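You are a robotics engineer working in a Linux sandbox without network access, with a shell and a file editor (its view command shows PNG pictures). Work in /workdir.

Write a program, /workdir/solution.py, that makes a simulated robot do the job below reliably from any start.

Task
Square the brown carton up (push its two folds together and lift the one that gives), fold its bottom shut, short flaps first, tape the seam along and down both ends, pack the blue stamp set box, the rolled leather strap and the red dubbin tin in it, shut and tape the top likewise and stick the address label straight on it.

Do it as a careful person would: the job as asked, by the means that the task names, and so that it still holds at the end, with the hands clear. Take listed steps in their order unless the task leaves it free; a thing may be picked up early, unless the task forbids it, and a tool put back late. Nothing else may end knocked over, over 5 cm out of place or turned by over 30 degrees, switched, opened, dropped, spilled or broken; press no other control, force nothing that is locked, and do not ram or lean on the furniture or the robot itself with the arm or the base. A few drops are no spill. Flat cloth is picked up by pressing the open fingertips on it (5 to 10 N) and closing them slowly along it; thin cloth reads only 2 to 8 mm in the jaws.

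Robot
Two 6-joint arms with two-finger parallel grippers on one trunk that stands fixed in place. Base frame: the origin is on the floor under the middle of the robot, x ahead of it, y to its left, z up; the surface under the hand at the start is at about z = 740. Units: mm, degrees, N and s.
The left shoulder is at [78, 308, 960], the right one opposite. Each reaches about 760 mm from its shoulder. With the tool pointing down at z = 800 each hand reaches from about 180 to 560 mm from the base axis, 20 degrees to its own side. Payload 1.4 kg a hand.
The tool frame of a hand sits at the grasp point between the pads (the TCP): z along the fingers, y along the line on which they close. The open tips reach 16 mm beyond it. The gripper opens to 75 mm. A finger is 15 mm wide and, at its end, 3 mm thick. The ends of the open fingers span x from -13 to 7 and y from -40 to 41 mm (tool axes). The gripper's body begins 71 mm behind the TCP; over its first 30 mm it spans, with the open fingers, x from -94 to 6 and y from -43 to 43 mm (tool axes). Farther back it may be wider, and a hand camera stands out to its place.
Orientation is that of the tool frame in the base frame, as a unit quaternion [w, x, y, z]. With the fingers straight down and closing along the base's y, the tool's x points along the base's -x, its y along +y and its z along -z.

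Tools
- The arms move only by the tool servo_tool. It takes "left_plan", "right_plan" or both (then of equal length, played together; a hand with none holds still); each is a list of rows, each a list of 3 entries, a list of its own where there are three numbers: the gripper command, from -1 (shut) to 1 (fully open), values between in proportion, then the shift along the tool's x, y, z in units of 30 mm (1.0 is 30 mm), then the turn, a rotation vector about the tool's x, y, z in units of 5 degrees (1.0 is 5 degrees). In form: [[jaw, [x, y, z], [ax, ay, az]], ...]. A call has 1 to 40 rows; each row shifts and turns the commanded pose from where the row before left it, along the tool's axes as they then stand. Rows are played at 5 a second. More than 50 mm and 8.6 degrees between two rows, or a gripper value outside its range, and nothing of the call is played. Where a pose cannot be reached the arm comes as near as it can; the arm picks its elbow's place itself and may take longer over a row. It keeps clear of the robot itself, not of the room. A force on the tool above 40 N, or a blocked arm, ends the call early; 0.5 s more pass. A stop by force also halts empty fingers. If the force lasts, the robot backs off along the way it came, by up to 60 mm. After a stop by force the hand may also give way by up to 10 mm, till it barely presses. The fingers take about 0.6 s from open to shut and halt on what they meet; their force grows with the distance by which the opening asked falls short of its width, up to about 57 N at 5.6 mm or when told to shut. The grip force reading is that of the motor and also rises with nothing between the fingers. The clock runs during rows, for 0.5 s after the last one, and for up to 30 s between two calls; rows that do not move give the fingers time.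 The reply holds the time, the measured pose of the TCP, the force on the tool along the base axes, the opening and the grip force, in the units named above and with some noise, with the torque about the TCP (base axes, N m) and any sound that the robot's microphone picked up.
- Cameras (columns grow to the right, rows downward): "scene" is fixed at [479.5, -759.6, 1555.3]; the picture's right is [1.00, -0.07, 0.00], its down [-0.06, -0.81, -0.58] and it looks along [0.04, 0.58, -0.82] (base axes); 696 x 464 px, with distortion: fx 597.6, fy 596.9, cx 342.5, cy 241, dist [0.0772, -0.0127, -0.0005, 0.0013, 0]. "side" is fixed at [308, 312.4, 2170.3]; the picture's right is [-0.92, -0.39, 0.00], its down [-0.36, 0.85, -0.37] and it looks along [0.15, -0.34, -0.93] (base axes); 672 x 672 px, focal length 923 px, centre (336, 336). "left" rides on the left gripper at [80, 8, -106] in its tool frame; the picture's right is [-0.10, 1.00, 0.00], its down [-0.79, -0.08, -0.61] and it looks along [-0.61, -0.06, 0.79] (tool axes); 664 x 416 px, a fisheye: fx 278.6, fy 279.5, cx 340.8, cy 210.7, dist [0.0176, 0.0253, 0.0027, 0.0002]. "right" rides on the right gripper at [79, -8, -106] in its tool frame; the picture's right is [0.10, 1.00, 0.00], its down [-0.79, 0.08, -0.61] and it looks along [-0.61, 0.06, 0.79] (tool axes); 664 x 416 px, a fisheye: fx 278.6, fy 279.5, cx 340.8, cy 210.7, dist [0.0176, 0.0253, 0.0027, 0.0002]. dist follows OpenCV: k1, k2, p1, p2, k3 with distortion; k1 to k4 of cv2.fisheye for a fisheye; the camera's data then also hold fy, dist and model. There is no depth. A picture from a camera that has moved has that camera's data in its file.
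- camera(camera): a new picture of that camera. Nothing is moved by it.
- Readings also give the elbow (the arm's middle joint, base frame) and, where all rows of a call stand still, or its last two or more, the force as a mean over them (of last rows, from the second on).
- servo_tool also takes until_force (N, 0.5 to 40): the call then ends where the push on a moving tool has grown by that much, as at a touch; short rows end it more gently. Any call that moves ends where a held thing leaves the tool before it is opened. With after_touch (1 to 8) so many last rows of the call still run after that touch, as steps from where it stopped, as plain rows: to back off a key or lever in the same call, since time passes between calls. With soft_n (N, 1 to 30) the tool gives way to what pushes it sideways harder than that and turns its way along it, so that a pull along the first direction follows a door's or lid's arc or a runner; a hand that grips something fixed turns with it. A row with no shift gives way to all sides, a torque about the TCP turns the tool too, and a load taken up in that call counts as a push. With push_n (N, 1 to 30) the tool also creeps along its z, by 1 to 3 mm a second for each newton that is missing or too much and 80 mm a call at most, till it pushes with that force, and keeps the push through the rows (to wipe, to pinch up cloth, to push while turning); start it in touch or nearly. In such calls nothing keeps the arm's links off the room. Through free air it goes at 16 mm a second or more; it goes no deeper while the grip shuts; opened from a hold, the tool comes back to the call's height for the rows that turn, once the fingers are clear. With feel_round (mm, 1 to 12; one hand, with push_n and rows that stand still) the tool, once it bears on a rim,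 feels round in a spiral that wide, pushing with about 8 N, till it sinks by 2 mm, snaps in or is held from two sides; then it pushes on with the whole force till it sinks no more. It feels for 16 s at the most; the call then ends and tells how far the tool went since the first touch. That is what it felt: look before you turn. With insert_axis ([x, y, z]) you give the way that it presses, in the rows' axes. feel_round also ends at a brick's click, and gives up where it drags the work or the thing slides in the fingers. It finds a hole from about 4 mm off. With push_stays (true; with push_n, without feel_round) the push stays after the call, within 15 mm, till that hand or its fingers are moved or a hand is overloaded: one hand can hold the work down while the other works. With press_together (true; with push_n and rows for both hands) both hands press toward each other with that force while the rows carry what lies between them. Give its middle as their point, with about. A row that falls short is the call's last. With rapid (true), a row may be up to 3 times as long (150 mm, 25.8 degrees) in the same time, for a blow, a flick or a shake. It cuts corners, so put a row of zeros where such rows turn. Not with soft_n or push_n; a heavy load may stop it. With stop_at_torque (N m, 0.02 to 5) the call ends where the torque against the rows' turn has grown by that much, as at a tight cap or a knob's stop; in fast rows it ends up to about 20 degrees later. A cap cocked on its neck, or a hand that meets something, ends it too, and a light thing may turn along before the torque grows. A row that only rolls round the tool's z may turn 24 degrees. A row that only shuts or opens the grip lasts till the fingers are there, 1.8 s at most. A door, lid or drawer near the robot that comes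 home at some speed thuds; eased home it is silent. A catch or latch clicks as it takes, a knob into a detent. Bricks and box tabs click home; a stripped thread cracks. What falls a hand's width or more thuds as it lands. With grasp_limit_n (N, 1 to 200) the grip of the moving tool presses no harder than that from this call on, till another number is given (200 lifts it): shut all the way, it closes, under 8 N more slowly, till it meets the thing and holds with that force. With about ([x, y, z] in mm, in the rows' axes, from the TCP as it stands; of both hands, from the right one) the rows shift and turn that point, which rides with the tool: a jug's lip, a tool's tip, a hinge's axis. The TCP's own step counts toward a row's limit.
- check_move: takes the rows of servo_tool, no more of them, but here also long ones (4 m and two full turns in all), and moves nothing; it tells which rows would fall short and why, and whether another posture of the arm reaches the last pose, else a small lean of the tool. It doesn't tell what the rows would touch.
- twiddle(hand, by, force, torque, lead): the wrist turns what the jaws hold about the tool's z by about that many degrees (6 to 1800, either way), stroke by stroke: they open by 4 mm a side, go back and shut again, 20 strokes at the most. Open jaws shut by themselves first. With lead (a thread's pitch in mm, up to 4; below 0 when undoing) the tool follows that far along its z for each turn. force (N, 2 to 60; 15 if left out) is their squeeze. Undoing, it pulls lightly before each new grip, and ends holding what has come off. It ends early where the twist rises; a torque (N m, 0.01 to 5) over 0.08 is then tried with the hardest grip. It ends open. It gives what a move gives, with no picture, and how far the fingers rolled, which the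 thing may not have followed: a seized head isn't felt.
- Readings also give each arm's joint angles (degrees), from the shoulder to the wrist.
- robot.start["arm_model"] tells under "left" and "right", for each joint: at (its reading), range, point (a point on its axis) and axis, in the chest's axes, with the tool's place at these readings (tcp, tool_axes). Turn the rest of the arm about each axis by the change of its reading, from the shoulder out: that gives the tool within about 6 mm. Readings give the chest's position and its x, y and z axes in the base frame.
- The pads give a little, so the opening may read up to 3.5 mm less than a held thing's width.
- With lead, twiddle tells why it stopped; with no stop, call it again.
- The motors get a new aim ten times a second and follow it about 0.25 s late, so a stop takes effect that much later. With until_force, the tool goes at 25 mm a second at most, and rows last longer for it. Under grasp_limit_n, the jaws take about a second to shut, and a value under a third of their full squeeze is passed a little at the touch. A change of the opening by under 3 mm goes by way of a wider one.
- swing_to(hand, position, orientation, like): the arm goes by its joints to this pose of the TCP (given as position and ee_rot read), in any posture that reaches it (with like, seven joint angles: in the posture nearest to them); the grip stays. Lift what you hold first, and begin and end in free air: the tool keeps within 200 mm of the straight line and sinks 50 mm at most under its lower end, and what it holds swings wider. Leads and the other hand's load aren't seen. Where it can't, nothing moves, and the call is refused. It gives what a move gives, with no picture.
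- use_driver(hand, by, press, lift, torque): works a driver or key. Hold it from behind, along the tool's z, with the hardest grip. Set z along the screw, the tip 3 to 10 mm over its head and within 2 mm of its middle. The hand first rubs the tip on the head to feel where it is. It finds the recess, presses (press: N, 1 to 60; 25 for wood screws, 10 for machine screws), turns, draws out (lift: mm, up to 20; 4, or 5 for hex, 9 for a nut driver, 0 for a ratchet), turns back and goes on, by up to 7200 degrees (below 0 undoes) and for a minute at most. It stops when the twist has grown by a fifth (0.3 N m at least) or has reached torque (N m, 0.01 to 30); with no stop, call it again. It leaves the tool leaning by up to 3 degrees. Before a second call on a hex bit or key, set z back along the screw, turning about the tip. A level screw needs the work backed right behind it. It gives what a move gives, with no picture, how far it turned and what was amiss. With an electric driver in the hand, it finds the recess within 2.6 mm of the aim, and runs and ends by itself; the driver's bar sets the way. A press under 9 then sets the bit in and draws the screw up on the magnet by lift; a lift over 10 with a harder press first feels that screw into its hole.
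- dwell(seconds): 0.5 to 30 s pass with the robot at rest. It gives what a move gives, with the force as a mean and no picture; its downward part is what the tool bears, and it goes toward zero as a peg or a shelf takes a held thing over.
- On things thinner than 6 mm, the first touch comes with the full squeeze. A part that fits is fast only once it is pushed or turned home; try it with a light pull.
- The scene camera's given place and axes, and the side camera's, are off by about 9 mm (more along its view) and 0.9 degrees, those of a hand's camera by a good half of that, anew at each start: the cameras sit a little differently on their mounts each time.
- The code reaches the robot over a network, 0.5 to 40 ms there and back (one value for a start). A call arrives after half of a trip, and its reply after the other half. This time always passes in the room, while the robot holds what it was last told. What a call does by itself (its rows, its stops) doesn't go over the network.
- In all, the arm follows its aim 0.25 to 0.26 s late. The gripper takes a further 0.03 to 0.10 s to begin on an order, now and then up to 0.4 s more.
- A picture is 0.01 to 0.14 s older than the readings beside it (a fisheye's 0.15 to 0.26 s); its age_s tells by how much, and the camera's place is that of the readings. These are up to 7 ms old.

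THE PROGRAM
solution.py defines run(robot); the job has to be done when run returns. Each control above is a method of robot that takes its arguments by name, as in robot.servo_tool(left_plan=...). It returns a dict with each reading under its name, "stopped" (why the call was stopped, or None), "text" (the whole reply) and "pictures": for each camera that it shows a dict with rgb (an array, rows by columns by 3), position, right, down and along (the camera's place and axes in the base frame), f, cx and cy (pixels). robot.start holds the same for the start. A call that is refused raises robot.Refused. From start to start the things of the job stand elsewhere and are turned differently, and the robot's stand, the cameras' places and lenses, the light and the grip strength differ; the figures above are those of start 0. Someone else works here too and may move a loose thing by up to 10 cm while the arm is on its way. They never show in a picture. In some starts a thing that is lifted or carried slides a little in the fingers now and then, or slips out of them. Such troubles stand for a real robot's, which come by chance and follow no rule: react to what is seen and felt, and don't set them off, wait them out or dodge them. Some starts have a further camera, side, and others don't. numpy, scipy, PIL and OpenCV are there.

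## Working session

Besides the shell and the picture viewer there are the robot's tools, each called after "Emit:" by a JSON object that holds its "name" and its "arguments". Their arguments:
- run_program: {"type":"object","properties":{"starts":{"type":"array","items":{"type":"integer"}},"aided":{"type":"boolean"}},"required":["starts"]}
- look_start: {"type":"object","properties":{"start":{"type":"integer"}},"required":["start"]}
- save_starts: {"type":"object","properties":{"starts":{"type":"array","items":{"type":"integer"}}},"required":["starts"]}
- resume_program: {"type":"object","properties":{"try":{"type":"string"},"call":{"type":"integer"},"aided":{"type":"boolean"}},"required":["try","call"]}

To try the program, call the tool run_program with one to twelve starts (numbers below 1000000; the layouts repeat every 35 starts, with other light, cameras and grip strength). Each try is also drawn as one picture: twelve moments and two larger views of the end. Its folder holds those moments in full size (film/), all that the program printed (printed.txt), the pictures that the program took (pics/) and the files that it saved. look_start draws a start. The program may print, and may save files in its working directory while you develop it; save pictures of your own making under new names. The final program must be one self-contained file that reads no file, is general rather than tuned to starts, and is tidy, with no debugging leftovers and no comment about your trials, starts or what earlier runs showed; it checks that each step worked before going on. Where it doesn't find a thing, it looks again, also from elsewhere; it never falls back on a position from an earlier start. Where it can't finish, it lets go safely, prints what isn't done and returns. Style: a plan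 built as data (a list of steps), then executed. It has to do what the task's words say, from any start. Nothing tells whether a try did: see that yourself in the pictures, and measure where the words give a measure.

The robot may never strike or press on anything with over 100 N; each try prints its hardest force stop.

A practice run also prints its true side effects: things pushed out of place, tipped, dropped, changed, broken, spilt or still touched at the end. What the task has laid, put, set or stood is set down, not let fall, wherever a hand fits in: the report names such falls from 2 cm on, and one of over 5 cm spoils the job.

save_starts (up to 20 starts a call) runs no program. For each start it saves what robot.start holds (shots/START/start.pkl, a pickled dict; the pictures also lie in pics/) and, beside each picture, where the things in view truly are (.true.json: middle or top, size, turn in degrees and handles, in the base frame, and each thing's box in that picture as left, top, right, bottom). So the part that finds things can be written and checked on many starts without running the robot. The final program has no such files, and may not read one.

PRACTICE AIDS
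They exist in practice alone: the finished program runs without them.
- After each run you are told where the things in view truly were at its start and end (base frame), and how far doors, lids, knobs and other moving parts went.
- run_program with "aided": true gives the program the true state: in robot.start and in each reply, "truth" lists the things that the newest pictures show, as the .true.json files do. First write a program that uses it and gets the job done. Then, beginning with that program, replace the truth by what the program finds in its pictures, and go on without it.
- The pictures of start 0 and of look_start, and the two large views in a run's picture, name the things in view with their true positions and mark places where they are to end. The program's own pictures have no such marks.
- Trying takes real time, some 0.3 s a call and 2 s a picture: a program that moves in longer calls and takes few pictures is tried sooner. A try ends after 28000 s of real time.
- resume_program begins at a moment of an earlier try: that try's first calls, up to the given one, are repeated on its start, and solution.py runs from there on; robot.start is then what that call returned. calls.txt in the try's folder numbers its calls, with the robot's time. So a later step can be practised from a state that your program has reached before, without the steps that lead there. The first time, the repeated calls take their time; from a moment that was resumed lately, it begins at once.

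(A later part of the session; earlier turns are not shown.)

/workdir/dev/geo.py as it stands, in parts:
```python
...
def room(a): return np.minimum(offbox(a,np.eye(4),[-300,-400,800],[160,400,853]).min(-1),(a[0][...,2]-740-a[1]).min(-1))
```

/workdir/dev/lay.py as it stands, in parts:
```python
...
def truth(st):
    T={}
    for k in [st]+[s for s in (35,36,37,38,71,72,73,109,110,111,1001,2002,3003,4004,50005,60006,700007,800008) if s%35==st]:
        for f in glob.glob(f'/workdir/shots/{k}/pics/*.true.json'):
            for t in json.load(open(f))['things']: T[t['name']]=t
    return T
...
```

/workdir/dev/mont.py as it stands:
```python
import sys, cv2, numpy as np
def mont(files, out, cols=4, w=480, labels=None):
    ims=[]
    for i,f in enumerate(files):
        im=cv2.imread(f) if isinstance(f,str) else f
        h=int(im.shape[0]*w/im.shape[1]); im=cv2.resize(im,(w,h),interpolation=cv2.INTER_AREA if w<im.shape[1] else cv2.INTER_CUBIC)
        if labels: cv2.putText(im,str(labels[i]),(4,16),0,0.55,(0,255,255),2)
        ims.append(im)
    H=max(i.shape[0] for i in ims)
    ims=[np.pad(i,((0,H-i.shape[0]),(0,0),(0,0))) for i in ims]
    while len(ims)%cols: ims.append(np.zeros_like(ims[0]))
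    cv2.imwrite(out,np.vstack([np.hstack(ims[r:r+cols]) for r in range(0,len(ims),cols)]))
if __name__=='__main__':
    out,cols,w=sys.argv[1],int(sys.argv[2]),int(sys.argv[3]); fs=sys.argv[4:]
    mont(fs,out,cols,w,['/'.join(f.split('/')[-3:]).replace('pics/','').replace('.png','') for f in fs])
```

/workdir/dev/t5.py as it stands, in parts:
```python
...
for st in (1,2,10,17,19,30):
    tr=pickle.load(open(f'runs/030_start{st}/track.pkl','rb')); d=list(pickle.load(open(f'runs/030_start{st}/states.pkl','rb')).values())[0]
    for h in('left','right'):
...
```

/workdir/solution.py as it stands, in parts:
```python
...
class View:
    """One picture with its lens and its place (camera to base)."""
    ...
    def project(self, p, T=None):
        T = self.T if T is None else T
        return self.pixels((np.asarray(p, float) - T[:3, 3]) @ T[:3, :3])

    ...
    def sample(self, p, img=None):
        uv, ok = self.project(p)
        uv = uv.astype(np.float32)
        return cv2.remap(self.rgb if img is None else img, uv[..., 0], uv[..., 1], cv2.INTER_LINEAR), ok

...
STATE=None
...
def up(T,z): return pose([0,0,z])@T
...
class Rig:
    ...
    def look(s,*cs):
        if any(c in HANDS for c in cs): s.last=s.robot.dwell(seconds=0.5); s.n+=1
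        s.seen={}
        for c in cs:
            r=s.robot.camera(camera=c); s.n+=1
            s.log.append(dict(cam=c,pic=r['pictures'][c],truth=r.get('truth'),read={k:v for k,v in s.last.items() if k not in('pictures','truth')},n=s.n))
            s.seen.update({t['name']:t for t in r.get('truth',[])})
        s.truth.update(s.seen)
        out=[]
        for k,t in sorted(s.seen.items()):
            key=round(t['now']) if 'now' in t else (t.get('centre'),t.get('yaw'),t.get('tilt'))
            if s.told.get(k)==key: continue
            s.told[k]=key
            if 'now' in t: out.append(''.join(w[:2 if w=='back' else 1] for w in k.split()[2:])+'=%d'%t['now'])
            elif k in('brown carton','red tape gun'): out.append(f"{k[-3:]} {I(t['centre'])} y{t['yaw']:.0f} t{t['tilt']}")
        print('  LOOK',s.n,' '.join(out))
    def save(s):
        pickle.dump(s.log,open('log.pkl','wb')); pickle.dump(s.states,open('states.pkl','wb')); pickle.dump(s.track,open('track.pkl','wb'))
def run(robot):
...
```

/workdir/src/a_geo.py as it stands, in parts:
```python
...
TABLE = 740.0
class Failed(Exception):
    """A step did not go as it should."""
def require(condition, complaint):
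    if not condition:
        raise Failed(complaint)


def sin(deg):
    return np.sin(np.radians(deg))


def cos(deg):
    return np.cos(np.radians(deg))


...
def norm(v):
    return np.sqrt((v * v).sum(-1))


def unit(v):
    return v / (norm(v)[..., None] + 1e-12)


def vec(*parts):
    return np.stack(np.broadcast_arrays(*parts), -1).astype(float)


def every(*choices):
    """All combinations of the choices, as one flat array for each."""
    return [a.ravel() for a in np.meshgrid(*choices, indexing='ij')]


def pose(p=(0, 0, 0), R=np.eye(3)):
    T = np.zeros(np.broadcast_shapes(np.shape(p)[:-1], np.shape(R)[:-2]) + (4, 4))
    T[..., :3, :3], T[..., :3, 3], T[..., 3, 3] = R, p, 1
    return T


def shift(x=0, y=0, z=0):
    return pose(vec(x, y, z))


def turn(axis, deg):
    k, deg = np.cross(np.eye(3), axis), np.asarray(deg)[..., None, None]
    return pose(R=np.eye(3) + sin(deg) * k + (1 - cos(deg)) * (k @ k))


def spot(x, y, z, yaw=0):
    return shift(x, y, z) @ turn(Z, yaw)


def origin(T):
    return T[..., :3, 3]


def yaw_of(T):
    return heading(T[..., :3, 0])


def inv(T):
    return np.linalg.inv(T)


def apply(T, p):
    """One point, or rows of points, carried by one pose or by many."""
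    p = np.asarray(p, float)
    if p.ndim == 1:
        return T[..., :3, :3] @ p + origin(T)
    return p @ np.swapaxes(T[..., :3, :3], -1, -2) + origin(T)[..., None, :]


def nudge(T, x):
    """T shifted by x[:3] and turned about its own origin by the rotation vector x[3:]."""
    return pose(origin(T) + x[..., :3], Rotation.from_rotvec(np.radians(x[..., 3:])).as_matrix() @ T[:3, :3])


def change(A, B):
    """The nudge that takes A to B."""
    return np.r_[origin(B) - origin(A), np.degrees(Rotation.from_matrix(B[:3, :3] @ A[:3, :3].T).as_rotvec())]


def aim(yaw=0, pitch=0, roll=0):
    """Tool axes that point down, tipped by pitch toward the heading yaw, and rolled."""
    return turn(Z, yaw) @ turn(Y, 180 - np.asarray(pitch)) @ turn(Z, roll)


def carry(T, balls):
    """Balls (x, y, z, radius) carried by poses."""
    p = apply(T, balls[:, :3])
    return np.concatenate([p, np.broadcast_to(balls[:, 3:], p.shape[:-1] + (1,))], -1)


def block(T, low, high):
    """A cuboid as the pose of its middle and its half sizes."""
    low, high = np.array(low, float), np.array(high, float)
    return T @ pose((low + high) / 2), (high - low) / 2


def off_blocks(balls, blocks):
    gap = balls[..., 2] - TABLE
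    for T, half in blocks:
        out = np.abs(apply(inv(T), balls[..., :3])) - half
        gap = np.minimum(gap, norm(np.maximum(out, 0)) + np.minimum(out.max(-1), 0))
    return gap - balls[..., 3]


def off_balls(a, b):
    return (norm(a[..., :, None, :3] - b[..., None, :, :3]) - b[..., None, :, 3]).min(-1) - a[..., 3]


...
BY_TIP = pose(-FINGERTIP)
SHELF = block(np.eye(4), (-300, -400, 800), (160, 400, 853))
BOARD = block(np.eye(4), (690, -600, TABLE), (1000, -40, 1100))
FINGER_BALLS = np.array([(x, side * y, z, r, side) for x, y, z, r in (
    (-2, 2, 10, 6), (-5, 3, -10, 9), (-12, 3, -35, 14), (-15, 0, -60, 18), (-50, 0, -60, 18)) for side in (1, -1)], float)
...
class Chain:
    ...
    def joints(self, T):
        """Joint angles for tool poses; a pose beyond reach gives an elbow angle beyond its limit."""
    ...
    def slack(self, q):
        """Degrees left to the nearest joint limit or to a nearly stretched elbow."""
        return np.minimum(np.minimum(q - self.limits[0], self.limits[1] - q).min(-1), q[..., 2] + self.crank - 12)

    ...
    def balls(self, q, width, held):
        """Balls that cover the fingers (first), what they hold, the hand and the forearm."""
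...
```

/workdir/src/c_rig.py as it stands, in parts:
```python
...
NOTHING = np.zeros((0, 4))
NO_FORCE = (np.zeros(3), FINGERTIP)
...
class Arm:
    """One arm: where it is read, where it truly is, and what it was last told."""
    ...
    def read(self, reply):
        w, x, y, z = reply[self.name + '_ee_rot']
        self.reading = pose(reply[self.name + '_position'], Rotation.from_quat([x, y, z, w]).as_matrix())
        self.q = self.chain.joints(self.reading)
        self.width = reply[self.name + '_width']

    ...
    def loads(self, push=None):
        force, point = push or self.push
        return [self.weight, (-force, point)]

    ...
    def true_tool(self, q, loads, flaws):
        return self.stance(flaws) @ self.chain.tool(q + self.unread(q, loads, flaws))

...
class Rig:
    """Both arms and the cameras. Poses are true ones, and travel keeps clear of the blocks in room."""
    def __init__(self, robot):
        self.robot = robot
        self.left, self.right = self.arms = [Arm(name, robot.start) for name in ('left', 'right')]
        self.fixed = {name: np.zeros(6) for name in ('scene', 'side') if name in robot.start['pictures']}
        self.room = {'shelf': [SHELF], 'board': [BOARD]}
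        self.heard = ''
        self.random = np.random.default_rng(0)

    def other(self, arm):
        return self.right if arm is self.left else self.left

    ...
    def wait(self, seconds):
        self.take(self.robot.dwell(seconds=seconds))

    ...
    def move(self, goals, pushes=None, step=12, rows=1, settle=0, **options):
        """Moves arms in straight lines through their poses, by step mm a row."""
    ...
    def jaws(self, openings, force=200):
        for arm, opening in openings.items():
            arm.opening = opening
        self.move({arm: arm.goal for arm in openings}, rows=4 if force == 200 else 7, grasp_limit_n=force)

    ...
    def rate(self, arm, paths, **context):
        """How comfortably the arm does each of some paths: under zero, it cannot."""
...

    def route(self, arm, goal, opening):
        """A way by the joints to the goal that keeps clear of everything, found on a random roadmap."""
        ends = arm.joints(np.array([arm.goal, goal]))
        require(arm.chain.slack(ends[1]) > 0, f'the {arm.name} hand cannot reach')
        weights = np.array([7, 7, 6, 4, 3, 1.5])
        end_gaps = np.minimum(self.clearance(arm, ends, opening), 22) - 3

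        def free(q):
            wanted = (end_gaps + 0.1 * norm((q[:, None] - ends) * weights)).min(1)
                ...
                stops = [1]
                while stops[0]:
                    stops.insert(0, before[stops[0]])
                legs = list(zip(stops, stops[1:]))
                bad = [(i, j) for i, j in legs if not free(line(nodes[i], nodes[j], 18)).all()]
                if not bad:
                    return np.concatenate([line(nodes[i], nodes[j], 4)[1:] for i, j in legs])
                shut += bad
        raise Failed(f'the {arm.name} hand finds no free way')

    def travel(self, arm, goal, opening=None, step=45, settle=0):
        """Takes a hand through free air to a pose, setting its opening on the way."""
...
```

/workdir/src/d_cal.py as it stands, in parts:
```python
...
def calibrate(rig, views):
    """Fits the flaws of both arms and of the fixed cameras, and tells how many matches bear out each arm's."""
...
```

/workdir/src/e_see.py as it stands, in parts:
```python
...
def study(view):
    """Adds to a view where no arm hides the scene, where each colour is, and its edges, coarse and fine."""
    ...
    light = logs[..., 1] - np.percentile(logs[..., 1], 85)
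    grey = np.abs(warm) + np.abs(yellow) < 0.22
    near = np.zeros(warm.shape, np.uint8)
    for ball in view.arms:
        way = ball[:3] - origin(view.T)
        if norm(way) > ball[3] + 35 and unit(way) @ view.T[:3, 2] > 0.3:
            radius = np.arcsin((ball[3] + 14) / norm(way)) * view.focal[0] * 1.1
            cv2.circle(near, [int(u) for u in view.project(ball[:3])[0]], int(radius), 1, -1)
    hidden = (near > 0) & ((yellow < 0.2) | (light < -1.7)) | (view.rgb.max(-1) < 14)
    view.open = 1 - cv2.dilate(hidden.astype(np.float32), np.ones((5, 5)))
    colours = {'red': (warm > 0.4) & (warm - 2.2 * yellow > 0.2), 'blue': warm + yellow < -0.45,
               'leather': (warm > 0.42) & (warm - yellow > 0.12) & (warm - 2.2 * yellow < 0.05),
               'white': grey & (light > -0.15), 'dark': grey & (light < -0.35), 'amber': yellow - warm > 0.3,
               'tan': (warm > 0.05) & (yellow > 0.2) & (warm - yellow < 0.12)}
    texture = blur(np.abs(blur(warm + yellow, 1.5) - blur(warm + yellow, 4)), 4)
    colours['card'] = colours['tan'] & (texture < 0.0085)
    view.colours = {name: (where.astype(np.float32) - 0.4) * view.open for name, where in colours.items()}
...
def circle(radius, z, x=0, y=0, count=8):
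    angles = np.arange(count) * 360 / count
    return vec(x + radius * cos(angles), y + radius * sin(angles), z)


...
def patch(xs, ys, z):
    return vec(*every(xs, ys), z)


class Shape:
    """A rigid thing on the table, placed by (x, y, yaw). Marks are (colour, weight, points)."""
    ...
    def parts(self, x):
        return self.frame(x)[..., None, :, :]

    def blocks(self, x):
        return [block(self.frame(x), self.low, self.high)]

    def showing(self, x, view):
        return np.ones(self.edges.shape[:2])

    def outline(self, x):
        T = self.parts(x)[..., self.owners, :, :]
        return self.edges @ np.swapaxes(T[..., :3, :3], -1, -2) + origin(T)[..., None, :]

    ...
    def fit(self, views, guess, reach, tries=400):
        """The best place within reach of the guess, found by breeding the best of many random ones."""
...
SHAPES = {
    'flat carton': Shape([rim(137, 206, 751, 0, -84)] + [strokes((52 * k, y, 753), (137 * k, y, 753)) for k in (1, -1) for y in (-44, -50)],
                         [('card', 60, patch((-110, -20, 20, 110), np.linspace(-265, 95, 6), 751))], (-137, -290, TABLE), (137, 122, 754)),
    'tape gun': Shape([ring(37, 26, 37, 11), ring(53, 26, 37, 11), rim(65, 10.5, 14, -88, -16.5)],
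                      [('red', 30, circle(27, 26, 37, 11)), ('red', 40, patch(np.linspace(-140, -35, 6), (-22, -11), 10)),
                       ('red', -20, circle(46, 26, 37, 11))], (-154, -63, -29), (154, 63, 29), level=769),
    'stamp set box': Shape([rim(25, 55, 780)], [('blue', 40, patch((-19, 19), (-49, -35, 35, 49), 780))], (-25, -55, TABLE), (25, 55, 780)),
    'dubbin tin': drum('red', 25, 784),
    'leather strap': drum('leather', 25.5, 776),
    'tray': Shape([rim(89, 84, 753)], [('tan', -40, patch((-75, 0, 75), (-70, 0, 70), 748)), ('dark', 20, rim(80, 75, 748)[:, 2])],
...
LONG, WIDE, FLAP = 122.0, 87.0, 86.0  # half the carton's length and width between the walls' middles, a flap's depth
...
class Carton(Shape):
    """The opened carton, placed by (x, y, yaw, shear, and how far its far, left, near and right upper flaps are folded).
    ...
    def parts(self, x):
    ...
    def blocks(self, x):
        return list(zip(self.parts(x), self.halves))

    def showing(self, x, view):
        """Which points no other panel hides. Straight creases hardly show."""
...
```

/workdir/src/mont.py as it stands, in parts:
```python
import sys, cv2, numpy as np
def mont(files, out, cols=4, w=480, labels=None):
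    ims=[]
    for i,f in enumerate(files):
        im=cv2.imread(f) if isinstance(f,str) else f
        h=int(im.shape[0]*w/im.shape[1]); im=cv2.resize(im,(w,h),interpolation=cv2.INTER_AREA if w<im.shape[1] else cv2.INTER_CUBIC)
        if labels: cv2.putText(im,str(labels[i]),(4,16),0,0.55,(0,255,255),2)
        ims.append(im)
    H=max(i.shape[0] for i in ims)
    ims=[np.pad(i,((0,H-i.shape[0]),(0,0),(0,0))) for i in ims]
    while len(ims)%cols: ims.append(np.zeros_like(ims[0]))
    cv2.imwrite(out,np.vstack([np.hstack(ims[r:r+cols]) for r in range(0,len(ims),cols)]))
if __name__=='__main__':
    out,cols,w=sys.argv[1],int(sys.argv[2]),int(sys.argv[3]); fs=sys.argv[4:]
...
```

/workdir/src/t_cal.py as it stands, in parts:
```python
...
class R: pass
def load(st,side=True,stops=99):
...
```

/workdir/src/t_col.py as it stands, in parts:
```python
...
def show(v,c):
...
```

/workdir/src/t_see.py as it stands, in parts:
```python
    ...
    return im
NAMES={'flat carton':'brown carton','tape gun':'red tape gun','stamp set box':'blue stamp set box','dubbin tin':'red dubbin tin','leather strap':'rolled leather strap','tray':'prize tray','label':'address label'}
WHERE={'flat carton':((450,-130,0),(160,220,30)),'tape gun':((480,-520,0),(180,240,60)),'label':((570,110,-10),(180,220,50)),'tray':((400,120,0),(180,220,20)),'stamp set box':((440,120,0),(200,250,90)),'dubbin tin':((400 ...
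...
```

```bash
cd /workdir && python3 - <<'E'
p='src/a_geo.py'; t=open(p).read()
t=t.replace("    gap = balls[..., 2] - TABLE\n","    gap = np.inf\n")
t=t.replace('''SHELF = block(np.eye(4), (-300, -400, 800), (160, 400, 853))
BOARD = block(np.eye(4), (690, -600, TABLE), (1000, -40, 1100))
''','''FURNITURE = {'table': [block(np.eye(4), (150, -1000, 500), (1200, 1000, TABLE))],
             'shelf': [block(np.eye(4), (-300, -400, 800), (160, 400, 853))],
             'board': [block(np.eye(4), (690, -500, TABLE), (1000, -40, 1100))]}
''')
open(p,'w').write(t)
p='src/c_rig.py'; t=open(p).read()
t=t.replace("{'shelf': [SHELF], 'board': [BOARD]}","dict(FURNITURE)")
t=t.replace('''    def route(self''','''    def choose(self, arm, paths, cost=0, **context):
        """The number of the path that suits the arm best."""
        ease = self.rate(arm, paths, **context)
        require(ease.max() > 0, f'the {arm.name} hand has no room to work')
        return np.argmax(np.where(ease > 0, ease - cost, -np.inf))

    def route(self''')
open(p,'w').write(t)
p='src/e_see.py'; t=open(p).read()
t=t.replace("((yellow < 0.2) | (light < -1.7))","((np.abs(yellow) < 0.2) & (np.abs(warm) < 0.35) | (light < -1.7))")
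open(p,'w').write(t)
E
cat > src/f_job.py <<'E'
from e_see import *
# ---------------------------------------------------------------------------------------------- looking about

# Stops of the left and right hand: x, y, z, yaw, pitch, roll.
SURVEY = [((330, 200, 960, 0, 0, 0), (330, -330, 960, 0, 0, 0)), ((380, 200, 900, 0, 0, 45), (400, -300, 900, 0, 0, -45)),
          ((380, 220, 900, 0, 0, -50), (400, -300, 900, 0, 0, 60)), ((420, 280, 920, 25, 25, 0), (420, -130, 930, 35, 10, 0)),
          ((470, 220, 930, 0, 25, 0), (470, -230, 1000, 60, 35, 0)), ((480, 150, 900, 0, 45, 60), (500, -300, 920, 30, 35, -70)),
          ((400, 80, 930, -30, 10, 0), (480, -420, 920, -10, 25, 0)), ((480, -70, 950, -45, 35, 0), (330, -520, 950, -20, 0, 0)),
          ((450, -30, 920, -90, 30, 0), (380, -500, 920, -75, 30, 0)), ((440, -150, 990, -60, 45, 0), (440, -560, 940, -10, 22, 0)),
          ((480, -80, 960, -60, 40, -50), (400, -480, 880, 0, 0, 90))]
# Where a thing is sought when it is not where it was last seen: the middle and the reach of (x, y, yaw).
HAUNTS = {'flat carton': ((450, -130, 0), (200, 240, 35)), 'tape gun': ((480, -520, 10), (200, 260, 70)),
          'label': ((570, 110, -10), (200, 240, 55)), 'tray': ((400, 120, 0), (200, 240, 30)),
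          'stamp set box': ((440, 20, 0), (230, 380, 90)), 'dubbin tin': ((420, 20, 0), (230, 380, 0)),
          'leather strap': ((420, 20, 0), (230, 380, 0))}
WORK = np.array([480.0, -225, 30])  # where both hands reach all round the carton
SIGHT = turn(Y, 16) @ shift(-80, 0, 106)  # the tool, from a line of sight that passes the fingers


class Job:
    """The rig, and what is known about the things on the table."""

    def __init__(self, robot):
        self.rig = Rig(robot)
        self.left, self.right = self.rig.arms
        self.shapes, self.places, self.first_places = dict(SHAPES), {}, {}
        self.grasp = {}

    def note(self, name, place, shape=None):
        self.shapes[name] = shape or self.shapes[name]
        self.places[name] = np.array(place, float)
        self.rig.room[name] = self.shapes[name].blocks(self.places[name])

    def frame(self, name):
        return self.shapes[name].frame(self.places[name])

    def watch(self, arm, target, distance=260, slant=20, away_from=None):
        """Turns a hand's camera on a point, from near where the hand is or from well away from a place."""
        yaw, pitch, roll, share = every(np.arange(-120, 121, 15), slant + np.array([0, -12, 12, 24]), (0, -40, 40), (1, 0.85, 1.2))
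        poses = pose(target) @ aim(yaw, pitch, roll) @ shift(z=-distance * share) @ SIGHT
        cost = norm(arm.joints(poses) - arm.q) / 12 + np.abs(pitch - slant) / 4 + np.abs(share - 1) * 20
        if away_from is not None:
            cost -= np.minimum(norm(origin(poses) - away_from), 200) / 8
        self.rig.travel(arm, poses[self.rig.choose(arm, poses[:, None], cost, opening=75)], None if arm.held.size else 75)

    def search(self, name, views, guess, reach, tries=400):
        """Fits a thing in the views that show most of where it may be. Tells whether it is there."""
        shape, guess, reach = self.shapes[name], np.array(guess, float), np.array(reach, float)

        def best(points):
            return sorted(views, key=lambda v: -np.multiply(*v.sample(v.open, points[None])).mean())[:6]
        if tries > 400:
            area = patch(*(guess[:2] + np.outer(np.linspace(-1, 1, 5), reach[:2])).T, TABLE + 30)
            guess, reach = shape.fit(best(area), guess, reach, tries), np.minimum(reach, 15)
        views = best(shape.outline(guess)[:, 0])
        place = shape.fit(views, guess, reach)
        edges, colour = shape.evidence(place, views)
        found = edges > 0.42 and (colour > 0.45 or not shape.marks)
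        if found:
            self.note(name, place)
        return found

    def find(self, name, arms, views=None, reach=None):
        """Looks for a thing where it was, then wherever it may be, then from elsewhere. Tells how far it has moved."""
        before = self.places.get(name)
        for attempt in range(4):
            views = views or [study(v) for v in self.rig.look(*arms)]
            middle, wide = HAUNTS.get(name) or (before, np.maximum(reach, [120, 120, 35, 0, 0, 0, 0, 0]))
            near = np.minimum(wide, (20, 20, 8)) if reach is None else reach
            if before is not None and self.search(name, views, before, near) or self.search(name, views, middle, wide, 3000):
                moved = self.places[name] - (self.places[name] if before is None else before)
                return norm(moved[:3] * [1, 1, 2])
            target = (middle if before is None or attempt > 1 else before)[:2]
            for arm in arms if attempt < 3 else ():
                self.watch(arm, np.r_[target, TABLE + 40], 360, 30, origin(arm.goal))
            views = None
        raise Failed(f'the {name} is nowhere to be seen')

    def approach(self, name, arms, go):
        """Lets go() bring the hands up to a thing until the thing proves to be still in its place."""
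        for _ in range(4):
            go()
            ready = [arm.goal for arm in arms]
            if self.find(name, arms) < 10 and all(arm.goal is T for arm, T in zip(arms, ready)):
                return
        raise Failed(f'the {name} keeps moving')

    def find_carton(self, shear=12, folds=6):
        for arm in self.rig.arms:
            self.watch(arm, origin(self.frame('carton')), 380, 45)
        self.find('carton', self.rig.arms, reach=np.r_[25, 25, 10, shear, np.zeros(4) + folds])
        return self.places['carton']


def survey(job):
    rig, views = job.rig, []
    for number, stops in enumerate(SURVEY):
        ways = {arm: np.linspace(*arm.joints(np.array([arm.goal, shift(*stop[:3]) @ aim(*stop[3:])])), 6)[1:]
                for arm, stop in zip(rig.arms, stops)}
        rig.move({arm: arm.true_tool(q, arm.loads(), arm.flaws) for arm, q in ways.items()}, step=45)
        views += rig.look(*rig.arms, fixed=number in (0, 8))
    support = calibrate(rig, views)
    require(np.median(support) > 60, 'the cameras do not agree')
    views = [study(v) for v in views]
    for name in HAUNTS:
        job.find(name, [job.right if HAUNTS[name][0][1] < 0 else job.left], views)


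# ----------------------------------------------------------------------------------- squaring and turning over

def end_of_finger(opening, side=-1):
    return np.array([-2, side * opening / 2, 15])


def clear_spot(job):
    """Where the carton can be opened and leant over without touching anything, as near the work place as can be."""
    x, y, yaw = job.places['flat carton']
    spots = vec(*every(np.clip(x, 430, 480) + np.array([0, -20]), y - np.arange(40, 171, 10), np.clip(yaw + np.arange(-20, 21, 10), 0, 20)))
    leant = Carton(True, False).outline(np.c_[spots, np.tile([-45, 0, 0, 0, 0], (len(spots), 1))]).reshape(len(spots), -1, 3)
    others = [b for name in HAUNTS if name != 'flat carton' for b in job.rig.room[name]]
    gaps = off_blocks(np.pad(leant, ((0, 0), (0, 0), (0, 1))), others).min(-1)
    return spots[np.argmax(np.minimum(gaps, 35) * 10 - norm((spots - WORK) * [1, 1, 3]))]


def corner_grip(angle):
    """The right hand, jaws half open, with its lower fingertip under the fold that has risen by the angle."""
    out = np.interp(angle, (0, 20, 90), (-4, -3, 1))
    along = np.interp(angle, (0, 60, 90, 135), (168, 162, 151, 139))
    tip = vec(0, -LONG - along * cos(angle) - out * sin(angle), along * sin(angle) - out * cos(angle))
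    return pose(tip) @ turn(X, 25) @ aim(0, 22) @ pose(-end_of_finger(60))


def square_up(job):
    rig, left, right = job.rig, job.left, job.right
    lean, pitch = every((25, 32, 39), (5, 15, 25, 35))
    pushers = shift(0, LONG + 1, 4) @ turn(X, -lean) @ aim(0, pitch) @ BY_TIP
    angles = np.array([0, 6, 12, 20, 30, 40, 50, 60, 70, 80, 90])

    def paths():
        start = job.places['flat carton']
        places = start + (1 - cos(angles))[:, None] * (clear_spot(job) - start)
        floors = spot(places[:, 0], places[:, 1], TABLE, places[:, 2])
        lefts = floors @ pushers[:, None]
        best = rig.choose(left, lefts, pitch / 4 + lean / 4, opening=0, touching=4, ignore=['flat carton'], other=NOTHING)
        return floors, lefts[best], floors @ corner_grip(angles)

    def beside(gap, height):
        floors, lefts, rights = paths()
        way = floors[0, :3, 1] * gap
        return {left: pose(way + height * Z) @ lefts[0], right: pose(-way + height * Z) @ rights[0]}

    def go():
        for (arm, T), opening in zip(beside(10, 110).items(), (0, 60)):
            rig.travel(arm, T, opening)
    job.approach('flat carton', rig.arms, go)
    floors, lefts, rights = paths()
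    rig.move(beside(11, 14), step=25, settle=2)
    rig.move(beside(10, 0), step=6, settle=1)
    rig.move(beside(-14, 0), step=6)
    squeeze = floors[:, :3, 1] * np.interp(angles, (30, 60), (14, 6))[:, None]
    rig.move({left: pose(-squeeze) @ lefts, right: pose(squeeze) @ rights}, step=8)
    del rig.room['flat carton']
    job.note('carton', np.r_[origin(floors[-1])[:2], yaw_of(floors[-1]), 6, 0, 0, 0, 0], Carton(True, False))
    lean_over(job)
    for _ in range(3):
        if job.find_carton(shear=30, folds=3)[3] < 13:
            return
        rig.travel(right, shift(z=40) @ floor_of(job) @ corner_grip(90 - job.places['carton'][3]), 60, settle=1)
        lean_over(job)
    raise Failed('the carton does not stay square')


def floor_of(job):
    x, y, yaw = job.places['carton'][:3]
    return spot(x, y, TABLE, yaw)


def lean_over(job):
    """Bends the walls well past upright, so that they spring back to square."""
    rig, left, right, floor = job.rig, job.left, job.right, floor_of(job)
    along = floor[:3, 1]
    rig.move({right: floor @ corner_grip(90 - job.places['carton'][3])}, {right: 1.5 * along - 7 * Z}, step=6)
    rig.move({left: [pose(30 * along + 25 * Z) @ left.goal, pose(150 * along + 110 * Z) @ left.goal]}, step=30)
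    rig.move({right: floor @ corner_grip(np.arange(95, 136, 10))}, {right: 2.5 * along - 7 * Z}, step=10)
    rig.wait(5)
    rig.move({right: floor @ corner_grip(np.arange(125, 84, -10))}, {right: -2 * Z}, step=14)
    rig.move({right: pose(45 * Z - 40 * along) @ right.goal}, {right: 0 * Z})


def turn_over(job):
    """Lifts the carton by its end walls and sets it on the work place a quarter turn on, its near side up."""
    rig, left, right = job.rig, job.left, job.right
    carton, place = job.shapes['carton'], job.places['carton']
    after = Carton(not carton.lying, carton.shut or not carton.lying)
    angles = np.array([0, 0, 15, 30, 45, 60, 75, 90, 90, 90])
    points = apply(inv(carton.frame(place)), carton.outline(place).reshape(-1, 3))
    heights = -apply(turn(Y, angles), points)[..., 2].min(-1) + [0, 14, 18, 18, 18, 18, 18, 18, 14, 1]
    places = place[:3] + np.outer([0, 0, 0, 0, 0, .1, .3, .6, 1, 1], WORK - place[:3])
    moves = spot(places[:, 0], places[:, 1], TABLE + heights, places[:, 2]) @ turn(Y, angles) @ inv(carton.frame(place))
    walls = moves @ carton.parts(place)[[1, 3], None]
    spin, tilt = every(np.arange(0, 360, 10), (15, 25, 35, 45))
    lefts = walls[0] @ (shift(2) @ turn(X, spin) @ aim(180, 90 - tilt) @ BY_TIP)[:, None]
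    lefts = lefts[rig.choose(left, lefts, tilt / 5, opening=60, ignore=['carton'], other=NOTHING)]
    rights = pose(apply(walls[1], (2, 0, 0))) @ aim(places[:, 2] + 55, 58) @ BY_TIP
    paths = {left: lefts, right: rights}

    def apart(index, gap, height=0):
        return {arm: pose(wall[index, :3, 0] * gap + height * Z) @ paths[arm][index] for arm, wall in zip(paths, walls)}
    for (arm, T), opening in zip(apart(0, 30).items(), (60, 0)):
        rig.travel(arm, T, opening)
    rig.move(apart(0, 8), settle=2)
    rig.move(apart(0, 1), step=4)
    for first, last in ((0, 1), (1, 7), (7, 10)):
        inward = unit(origin(walls[1, last - 1]) - origin(walls[0, last - 1]))
        rig.move({arm: path[first:last] for arm, path in paths.items()}, {left: 6 * inward, right: -6 * inward}, step=9)
    rig.move(apart(-1, 2), {left: 0 * Z, right: 0 * Z}, rows=5)
    rig.move(apart(-1, 30))
    job.note('carton', np.r_[WORK, place[3], 0, 0, 0, 0], after)
    job.find_carton()


# ------------------------------------------------------------------------------------------------ the tape gun

ROLLER = np.array([142.0, -51, 0])
GUN_BALLS = np.array([(x, -16, 0, 17) for x in range(-140, -30, 25)] + [(*p, 30) for p in circle(26, 0, 37, 11, 6)]
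                     + [(105, -30, -10, 18), (140, -48, 14, 14), (140, -48, -14, 14)], float)
CARRYING_GRASPS = shift(-64, -16.5, 0) @ aim(0, np.array([0, 10, 20, 30, 40]))
TAPING_GRASPS = shift(-42, -16.5, 0) @ aim(0, np.array([15]), 180)
GUN_STAND = spot(385, -585, 769, 42) @ shift(42, 16.5)


def take_gun(job, grasps):
    rig, arm = job.rig, job.right

    def way_in():
        paths = shift(z=np.array([75, 30, 0])) @ job.frame('tape gun') @ grasps[:, None]
        return paths[rig.choose(arm, paths, np.arange(len(grasps)) * 6, opening=60, touching=10, ignore=['tape gun'])]
    job.approach('tape gun', [arm], lambda: rig.travel(arm, way_in()[0], 60))
    job.first_places.setdefault('tape gun', job.places['tape gun'])
    path = way_in()
    rig.move({arm: path[1:]}, step=20, settle=2)
    rig.jaws({arm: 0})
    require(15 < arm.width < 28, 'the tape gun is not in the hand')
    hold_gun(job, inv(job.frame('tape gun')) @ path[-1])
    del rig.room['tape gun']
    rig.move({arm: shift(z=45) @ arm.goal}, step=10)


def hold_gun(job, grasp):
    job.grasp[job.right] = grasp
    job.right.held, job.right.weight = carry(inv(grasp), GUN_BALLS), (-4.2 * Z, apply(inv(grasp), (15, 0, 0)))


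def lay_gun(job, T):
    rig, arm = job.rig, job.right
    down = T @ job.grasp[arm]
    rig.travel(arm, shift(z=45) @ down, step=30, settle=1)
    rig.move({arm: shift(z=1) @ down}, step=8)
    arm.held, arm.weight = NOTHING, NO_FORCE
    rig.jaws({arm: 60})
    job.note('tape gun', np.r_[origin(T)[:2], yaw_of(T)])
    rig.move({arm: shift(z=70) @ down}, step=20)


def park_gun(job):
    take_gun(job, CARRYING_GRASPS)
    lay_gun(job, GUN_STAND)


def return_gun(job):
    take_gun(job, CARRYING_GRASPS)
    lay_gun(job, SHAPES['tape gun'].frame(job.first_places['tape gun']))
E
cat > src/h_plan.py <<'E'
from g_job import *
# --------------------------------------------------------------------------------------------------- the plan

PLAN = [
    ('find the things', survey),
    ('square the carton up', square_up),
    ('lay the tape gun ready', park_gun),
    ('stand the carton bottom up', turn_over),
]
E
echo "from f_job import *" > src/g_job.py
cat > src/z_dev.py <<'E'
from h_plan import *
import pickle, sys, types, base64, zlib, contextlib, traceback, time
np.set_printoptions(precision=1, suppress=True, linewidth=200)
def I(v): return ','.join(str(int(round(x))) for x in v)
class Tap:
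    def __init__(s, robot, n):
        s.r, s.start, s.Refused, s.n, s.truth, s.t = robot, robot.start, robot.Refused, n, {}, 0
    def __getattr__(s, name):
        def call(**k):
            r = getattr(s.r, name)(**k); s.n += 1; s.t = r.get('time', s.t)
            if name == 'camera': s.truth.update({t['name']: t for t in r.get('truth', [])})
            else: s.last = r
            if r.get('heard'): print('   ', s.n, 'heard', r['heard'])
            return r
        return call
LOG, FITS, STATES = [], [], {}
def tell(tap):
    out = []
    for k, t in sorted(tap.truth.items()):
        if 'now' in t:
            if abs(t['now']) > 2 and k[13:] not in ('back wall', 'right wall'): out.append(''.join(w[:2 if w == 'back' else 1] for w in k.split()[2:]) + '=%d' % t['now'])
        elif k == 'brown carton': out.append(f"{I(t['centre'])} y{t['yaw']:.0f} t{t['tilt']}")
    return ' '.join(out)
def pack_view(v):
    d = {k: getattr(v, k) for k in ('name', 'given', 'T', 'focal', 'centre', 'fisheye', 'dist', 'posture', 'arms', 'n')}
    d['png'] = cv2.imencode('.png', v.rgb)[1]; return d
def instrument():
    look, search, play, evidence = Rig.look, Job.search, Rig.play, Shape.evidence
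    def look2(s, *a, **k):
        s.robot.truth = {}; V = look(s, *a, **k)
        for i, v in enumerate(V): v.n = s.robot.n - len(V) + 1 + i; LOG.append({**pack_view(v), 'truth': dict(s.robot.truth)})
        return V
    def evidence2(s, x, views):
        e = evidence(s, x, views); FITS.append((s, x, [v.n for v in views], e)); return e
    def search2(s, name, *a, **k):
        ok = search(s, name, *a, **k); f = FITS[-1]
        print('  see', s.rig.robot.n, name, I(f[1]), 'ev', I(np.array(f[3]) * 100), '' if ok else 'NO', *(['|', tell(s.rig.robot)] if name == 'carton' else [])); return ok
    def play2(s, paths, *a, **k):
        try: play(s, paths, *a, **k)
        finally:
            if TRACE[0] <= s.step <= TRACE[1] and hasattr(s.robot, 'r') and 'last' in s.robot.__dict__:
                who = [f for f in traceback.extract_stack()[:-1] if f.name not in ('move', 'jaws', '<lambda>')][-1]
                if who.name not in ('settle', 'travel', 'survey'):
                    n = s.robot.n
                    if FILM:
                        fixed, s.fixed = s.fixed, {c: x for c, x in s.fixed.items() if c in FILM}; s.look(); s.fixed = fixed
                    print('   ', n, who.name[:9], *[f"{a.name[0]} e{I(change(a.goal, a.here))} F{I(s.robot.last[a.name + '_ft_force'])} w{a.width:.0f}" for a in paths], *(['|', tell(s.robot)] if FILM else []))
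    Rig.look, Job.search, Rig.play, Shape.evidence = look2, search2, play2, evidence2
def register():
    m = sys.modules['sol'] = types.ModuleType('sol'); m.__dict__.update(globals())
    for c in list(globals().values()):
        if isinstance(c, type) and c.__module__ == Failed.__module__ and c is not Failed: c.__module__ = 'sol'
def run(robot):
    register(); instrument()
    with open('out.txt', 'w', buffering=1) as f, contextlib.redirect_stdout(f):
        if STATE:
            first, n, job = pickle.loads(zlib.decompress(base64.b64decode(STATE))); job.rig.robot = Tap(robot, n); job.shapes.update(SHAPES)
        else: first, job = 0, Job(Tap(robot, 0))
        tap = job.rig.robot
        try:
            for k, (name, step, *args) in list(enumerate(PLAN))[first:LAST + 1]:
                job.rig.step = k
                if RETRY: attempt(job, name, step, args)
                else: step(job, *args)
                job.rig.wait(0.5); job.rig.robot = None; STATES[k + 1] = tap.n, pickle.dumps((k + 1, tap.n, job)); job.rig.robot = tap
                print(f'DONE {k} {name} call {tap.n} t={tap.t:.0f}')
        except Exception as e:
            print('FAIL', tap.n, repr(e), [f'{f.name}:{f.lineno}' for f in traceback.extract_tb(e.__traceback__)[1:]])
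            job.rig.look(*job.rig.arms)
    pickle.dump((LOG, FITS), open('log.pkl', 'wb')); pickle.dump(STATES, open('states.pkl', 'wb'))
E
cat > src/build.py <<'E'
# build.py [final] [from=RUN[.START]:STEP] [last=K] [trace=a-b] [film=scene,side] [retry=1]
import sys,re,pickle,base64,glob,zlib
A=dict(a.partition('=')[::2] for a in sys.argv[1:])
mods=['a_geo','b_cam','c_rig','d_cal','e_see','f_job','g_job','h_plan']+([] if 'final' in A else ['z_dev'])
t='\n\n'.join(re.sub(r'^from \w+ import \*\n','',open(f'/workdir/src/{m}.py').read(),flags=re.M) for m in mods)
if 'final' not in A:
    state=None
    if 'from' in A:
        r,k=A['from'].split(':'); r,_,s=r.partition('.'); d=glob.glob(f'/workdir/runs/{int(r):03d}_start{s or "*"}')[0]
        n,b=pickle.load(open(d+'/states.pkl','rb'))[int(k)]; state=base64.b64encode(zlib.compress(b)); print('resume',d.split('/')[-1],n)
    t+=f"\nSTATE={state!r}\nLAST={A.get('last',99)}\nTRACE={tuple(map(int,A.get('trace','-1--1'.replace('-1--1','99-99')).split('-')))}\nFILM={A.get('film','')!r}\nRETRY={A.get('retry',0)}\n"
open('/workdir/solution.py','w').write(t); compile(t,'solution.py','exec')
E
cat > src/lib.py <<'E'
import sys,glob,pickle,os
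sys.path.insert(0,'/workdir')
import solution as S
from solution import *
from mont import mont
S.register()
def rundir(r):
    if r=='-': return max(glob.glob('/workdir/runs/*'))
    r,_,s=r.partition('.'); return glob.glob(f'/workdir/runs/{int(r):03d}_start{s or "*"}')[0]
def unpack(d):
    v=View.__new__(View); v.__dict__.update(d); v.rgb=cv2.imdecode(d['png'],1); return v
def logs(r):
    L,F=pickle.load(open(rundir(r)+'/log.pkl','rb')); return {d['n']:d for d in L},F
def state(r,k): return pickle.loads(pickle.load(open(rundir(r)+'/states.pkl','rb'))[k][1])[2]
def draw(v,fits):
    im=v.rgb[...,::-1].copy()
    for s,x in fits:
        uv,ok=v.project(s.outline(x)); ok&=s.showing(x,v)>0
        for p in uv[ok][::2]: cv2.circle(im,tuple(int(a) for a in np.round(p*8)),7,(0,255,0),-1,cv2.LINE_AA,3)
    return im
E
cat > src/show.py <<'E'
# show.py RUN cols width [cams] [a-b | n,n,..] [at=x,y,z,r] [raw]
from lib import *
if os.path.exists('v/a.png'): os.remove('v/a.png')
ims=[];ns=[]
for run in sys.argv[1].split('+'):
    L,F=logs(run); sel=list(L); at=None
    for a in sys.argv[4:]:
        if a=='raw': F=[]
        elif a[:3]=='at=': at=np.array(a[3:].split(','),float)
        elif a[:5]=='last=': sel=sel[-int(a[5:]):]
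        elif a[0].isalpha(): sel=[n for n in sel if L[n]['name'] in a]
        elif '-' in a: lo,hi=map(int,a.split('-')); sel=[n for n in sel if lo<=n<=hi]
        else: sel=[int(n) for n in a.split(',')]
    for n in sel:
        v=unpack(L[n]); im=draw(v,[f[:2] for f in {(type(f[0]),len(f[0].edges)):f for f in F if n in f[2]}.values()])
        if at is not None:
            uv=v.project(at[:3])[0]; r=int(at[3]*v.focal[0]/norm(at[:3]-origin(v.T))); im=cv2.getRectSubPix(im,(2*r,int(1.6*r)),tuple(map(float,uv)))
        elif v.name=='side': im=im[110:-110]
        ims.append(im); ns.append(n)
mont(ims,'v/a.png',int(sys.argv[2]),int(sys.argv[3]),ns)
E
cat > src/dry.py <<'E'
# dry.py START.. : the plan on a kinematic stand-in with perfect sight
from lib import *
sys.path.insert(0,'/workdir/dev'); from lay import truth
import traceback,time
class Fake:
    class Refused(Exception): pass
    def __init__(s,st):
        s.start=pickle.load(open(f'/workdir/shots/{st}/start.pkl','rb')); s.t=0
        s.T={h:Arm(h,s.start).reading for h in('left','right')}; s.w={h:75 for h in s.T}
    def out(s):
        d={'stopped':None,'heard':'rip, '*12+'snap'}; s.t+=.5
        for h,T in s.T.items():
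            x,y,z,w=Rotation.from_matrix(T[:3,:3]).as_quat(); d.update({h+'_position':T[:3,3],h+'_ee_rot':[w,x,y,z],h+'_width':s.w[h]})
        return d
    def servo_tool(s,**k):
        for h in s.T:
            for j,p,r in k.get(h+'_plan',[]):
                assert norm(np.array(p))<50/30 and norm(np.array(r))<8.6/5 and -1<=j<=1
                s.T[h]=s.T[h]@nudge(np.eye(4),np.r_[np.array(p)*30,np.array(r)*5]); s.w[h]=(j+1)*37.5
        s.t+=max(len(k.get(h+'_plan',[])) for h in s.T)/5
        return s.out()
    def dwell(s,seconds): s.t+=seconds-.5; return s.out()
def layout(st):
    P=pickle.load(open('/workdir/src/layouts.pkl','rb'))[st%35]; return P
def search(s,name,views,guess,reach,tries=0):
    s.note(name,s.places.get(name,s.lay.get(name))); return True
Job.search=search; Rig.look=lambda s,*a,**k:[]; S.calibrate=lambda *a:[99]; S.STIFFNESS=S.STIFFNESS*1e4; S.FRICTION=S.FRICTION*0
HARD=('reach','room','free way')
def req(c,m):
    if not c and any(h in m for h in HARD): raise Failed(m)
S.require=req
exec(open('/workdir/src/dry_extra.py').read())
choose=Rig.choose; play=Rig.play; V='v' in sys.argv
def choose2(s,arm,paths,cost=0,**c):
    k=choose(s,arm,paths,cost,**c); f=traceback.extract_stack()[-2]
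    if V and f.name!='watch': print('    choose',f.name,arm.name,k,'of',len(paths),'ease',round(s.rate(arm,paths[k:k+1],**c)[0]))
    return k
def play2(s,paths,*a,**k):
    f=[f for f in traceback.extract_stack()[:-1] if f.name not in('move','jaws','settle')][-1]
    Q={arm:arm.joints(np.array(p)) for arm,p in paths.items()}; B={arm:arm.balls(Q.get(arm),arm.opening) for arm in s.arms}
    for arm,q in Q.items():
        for key,val in (('slack',arm.chain.slack(q).min()),('arms',off_balls(B[arm],B[s.other(arm)]).min()),('room',off_blocks(B[arm][:,-16:],[b for n,g in s.room.items() if n!='carton' for b in g]).min())):
            if val<s.worst.get(key,(99,))[0]: s.worst[key]=(round(val),arm.name[0],f.lineno)
    play(s,paths,*a,**k)
Rig.choose=choose2; Rig.play=play2
for st in [int(a) for a in sys.argv[1:] if a.isdigit()]:
    r=Fake(st); job=Job(r); job.lay=layout(st); o=[]; t0=time.time()
    try:
        for k,(name,step,*args) in enumerate(PLAN):
            job.rig.worst={}; step(job,*args); w=job.rig.worst
            if V: print(k,name,round(r.t),w)
            o+=[f'{k}:{n}{v}' for n,v in w.items() if v[0]<{'slack':1,'arms':8,'room':3}[n]]
        print(st,'ok',round(r.t),'s cpu',round(time.time()-t0),*o)
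    except Exception as e: print(st,'FAIL',k,repr(e),[f'{f.name}:{f.lineno}' for f in traceback.extract_tb(e.__traceback__)[1:] if f.name[-1]!='2'],*o)
E
touch src/dry_extra.py
cat > src/t_lay.py <<'E'
from t_see import *
sys.path.insert(0,'/workdir/dev'); from lay import truth
out={}
for st in range(35):
    d=pickle.load(open(f'shots/{st}/start.pkl','rb')); T=truth(st); r=R(); r.start=d; rig=Rig(r); V=[]
    for c,p in d['pictures'].items():
        if c in('side','scene'): v=View(c,p); v.arms=np.concatenate([a.balls() for a in rig.arms]); V.append(study(v))
    P={}
    for n,s in SHAPES.items():
        t=T.get(NAMES[n])
        if t: P[n]=np.array([*t['centre'][:2],t['yaw']+90*('gun' not in n)])
        else:
            c=[(s.fit([v],*WHERE[n],2000),v) for v in V]; x,v=max(c,key=lambda a:sum(s.evidence(a[0],[a[1]]))); P[n]=x
            if sum(s.evidence(x,[v]))<1: print(st,n,x,s.evidence(x,[v]))
    out[st]=P
pickle.dump(out,open('src/layouts.pkl','wb'))
for n in SHAPES: a=np.array([P[n] for P in out.values()]); print(n,a.min(0),a.max(0))
E
python3 src/t_lay.py; python3 src/build.py && python3 src/dry.py 1 v
```

```text
flat carton [ 375. -244.  -18.] [537.5 -21.   20. ]
tape gun [ 380.6 -640.   -27.9] [ 615.8 -390.5   27.2]
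stamp set box [355.  11.  -7.] [529. 225.   7.]
dubbin tin [267. -37.  -7.] [441. 182.   7.]
leather strap [268.  48.  -7.] [441. 268.   7.]
tray [309.  10.  -6.] [483. 225.   7.]
label [488.   1. -38.] [686. 238.  25.]
0 find the things 34 {'slack': (3, 'r', 945)}
    choose paths left 1 of 12 ease 25
    choose paths left 1 of 12 ease 25
    choose paths left 1 of 12 ease 25
    choose paths left 1 of 12 ease 25
    choose paths left 1 of 12 ease 25
1 square the carton up 69 {'slack': (20, 'r', 498), 'room': (22, 'r', 1003)}
    choose way_in right 0 of 5 ease 25
    choose way_in right 0 of 5 ease 25
2 lay the tape gun ready 81 {'slack': (21, 'r', 498), 'room': (35, 'r', 1086)}
    choose turn_over left 20 of 144 ease 25
1 FAIL 3 Failed('the right hand cannot reach') ['turn_over:1060', 'move:411', 'play:386', 'req:30']
```

```bash
cd /workdir && python3 - <<'E'
p='src/f_job.py'; t=open(p).read()
t=t.replace('''    rights = pose(apply(walls[1], (2, 0, 0))) @ aim(places[:, 2] + 55, 58) @ BY_TIP
''','''    tilt, swing = every((25, 35, 45), (10, 20, 30, 40))
    rights = pose(apply(walls[1], (2, 0, 0))) @ turn(Z, places[:, 2]) @ (turn(X, 90 - tilt) @ aim(0, swing) @ BY_TIP)[:, None]
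    rights = rights[rig.choose(right, rights, (tilt + swing) / 3, opening=0, ignore=['carton'], other=NOTHING)]
''')
open(p,'w').write(t)
E
python3 src/build.py && python3 src/dry.py 1 v | tail -4; (python3 src/dry.py $(seq 0 17) > /tmp/o1 & python3 src/dry.py $(seq 18 34) >/tmp/o2; wait); cat /tmp/o1 /tmp/o2
```

```text
2 lay the tape gun ready 81 {'slack': (21, 'r', 498), 'room': (35, 'r', 1088)}
    choose turn_over left 20 of 144 ease 25
    choose turn_over right 11 of 12 ease 15
1 FAIL 3 Failed('the right hand cannot reach') ['turn_over:1064', 'move:411', 'play:386', 'req:30']
0 FAIL 1 Failed('the right hand cannot reach') ['square_up:1009', 'lean_over:1032', 'move:411', 'play:386', 'req:30']
1 FAIL 3 Failed('the right hand cannot reach') ['turn_over:1064', 'move:411', 'play:386', 'req:30']
2 FAIL 3 Failed('the right hand cannot reach') ['turn_over:1064', 'move:411', 'play:386', 'req:30']
3 FAIL 3 Failed('the right hand cannot reach') ['turn_over:1064', 'move:411', 'play:386', 'req:30']
4 FAIL 3 Failed('the right hand cannot reach') ['turn_over:1064', 'move:411', 'play:386', 'req:30']
5 FAIL 3 Failed('the right hand cannot reach') ['turn_over:1064', 'move:411', 'play:386', 'req:30']
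6 FAIL 3 Failed('the right hand cannot reach') ['turn_over:1064', 'move:411', 'play:386', 'req:30']
7 FAIL 1 Failed('the right hand cannot reach') ['square_up:1000', 'approach:927', 'go:999', 'travel:491', 'route:456', 'req:30']
8 FAIL 3 Failed('the right hand cannot reach') ['turn_over:1064', 'move:411', 'play:386', 'req:30']
9 FAIL 3 Failed('the right hand cannot reach') ['turn_over:1064', 'move:411', 'play:386', 'req:30']
10 FAIL 3 Failed('the right hand cannot reach') ['turn_over:1064', 'move:411', 'play:386', 'req:30']
11 FAIL 3 Failed('the right hand cannot reach') ['turn_over:1064', 'move:411', 'play:386', 'req:30']
12 FAIL 3 Failed('the right hand cannot reach') ['turn_over:1064', 'move:411', 'play:386', 'req:30']
13 FAIL 3 Failed('the right hand cannot reach') ['turn_over:1064', 'move:411', 'play:386', 'req:30']
14 FAIL 3 Failed('the right hand cannot reach') ['turn_over:1064', 'move:411', 'play:386', 'req:30']
15 FAIL 3 Failed('the right hand cannot reach') ['turn_over:1064', 'move:411', 'play:386', 'req:30']
16 FAIL 1 Failed('the right hand cannot reach') ['square_up:1000', 'approach:927', 'go:999', 'travel:491', 'route:456', 'req:30']
17 FAIL 1 Failed('the right hand cannot reach') ['square_up:1009', 'lean_over:1032', 'move:411', 'play:386', 'req:30']
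18 FAIL 3 Failed('the right hand cannot reach') ['turn_over:1064', 'move:411', 'play:386', 'req:30']
19 FAIL 1 Failed('the left hand cannot reach') ['square_up:1000', 'approach:927', 'go:999', 'travel:491', 'route:456', 'req:30']
20 FAIL 1 Failed('the right hand cannot reach') ['square_up:1009', 'lean_over:1032', 'move:411', 'play:386', 'req:30']
21 FAIL 1 Failed('the left hand cannot reach') ['square_up:1000', 'approach:927', 'go:999', 'travel:491', 'route:456', 'req:30']
22 FAIL 3 Failed('the right hand cannot reach') ['turn_over:1064', 'move:411', 'play:386', 'req:30']
23 FAIL 3 Failed('the right hand cannot reach') ['turn_over:1064', 'move:411', 'play:386', 'req:30']
24 FAIL 3 Failed('the right hand cannot reach') ['turn_over:1064', 'move:411', 'play:386', 'req:30']
25 FAIL 3 Failed('the right hand cannot reach') ['turn_over:1064', 'move:411', 'play:386', 'req:30']
26 FAIL 3 Failed('the right hand cannot reach') ['turn_over:1064', 'move:411', 'play:386', 'req:30']
27 FAIL 3 Failed('the right hand cannot reach') ['turn_over:1064', 'move:411', 'play:386', 'req:30']
28 FAIL 3 Failed('the right hand cannot reach') ['turn_over:1064', 'move:411', 'play:386', 'req:30']
29 FAIL 1 Failed('the right hand cannot reach') ['square_up:1000', 'approach:927', 'go:999', 'travel:491', 'route:456', 'req:30']
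30 FAIL 3 Failed('the right hand cannot reach') ['turn_over:1064', 'move:411', 'play:386', 'req:30']
31 FAIL 3 Failed('the right hand cannot reach') ['turn_over:1064', 'move:411', 'play:386', 'req:30']
32 FAIL 3 Failed('the right hand cannot reach') ['turn_over:1064', 'move:411', 'play:386', 'req:30']
33 FAIL 1 Failed('the right hand cannot reach') ['square_up:1009', 'lean_over:1032', 'move:411', 'play:386', 'req:30']
34 FAIL 3 Failed('the right hand cannot reach') ['turn_over:1064', 'move:411', 'play:386', 'req:30']
```

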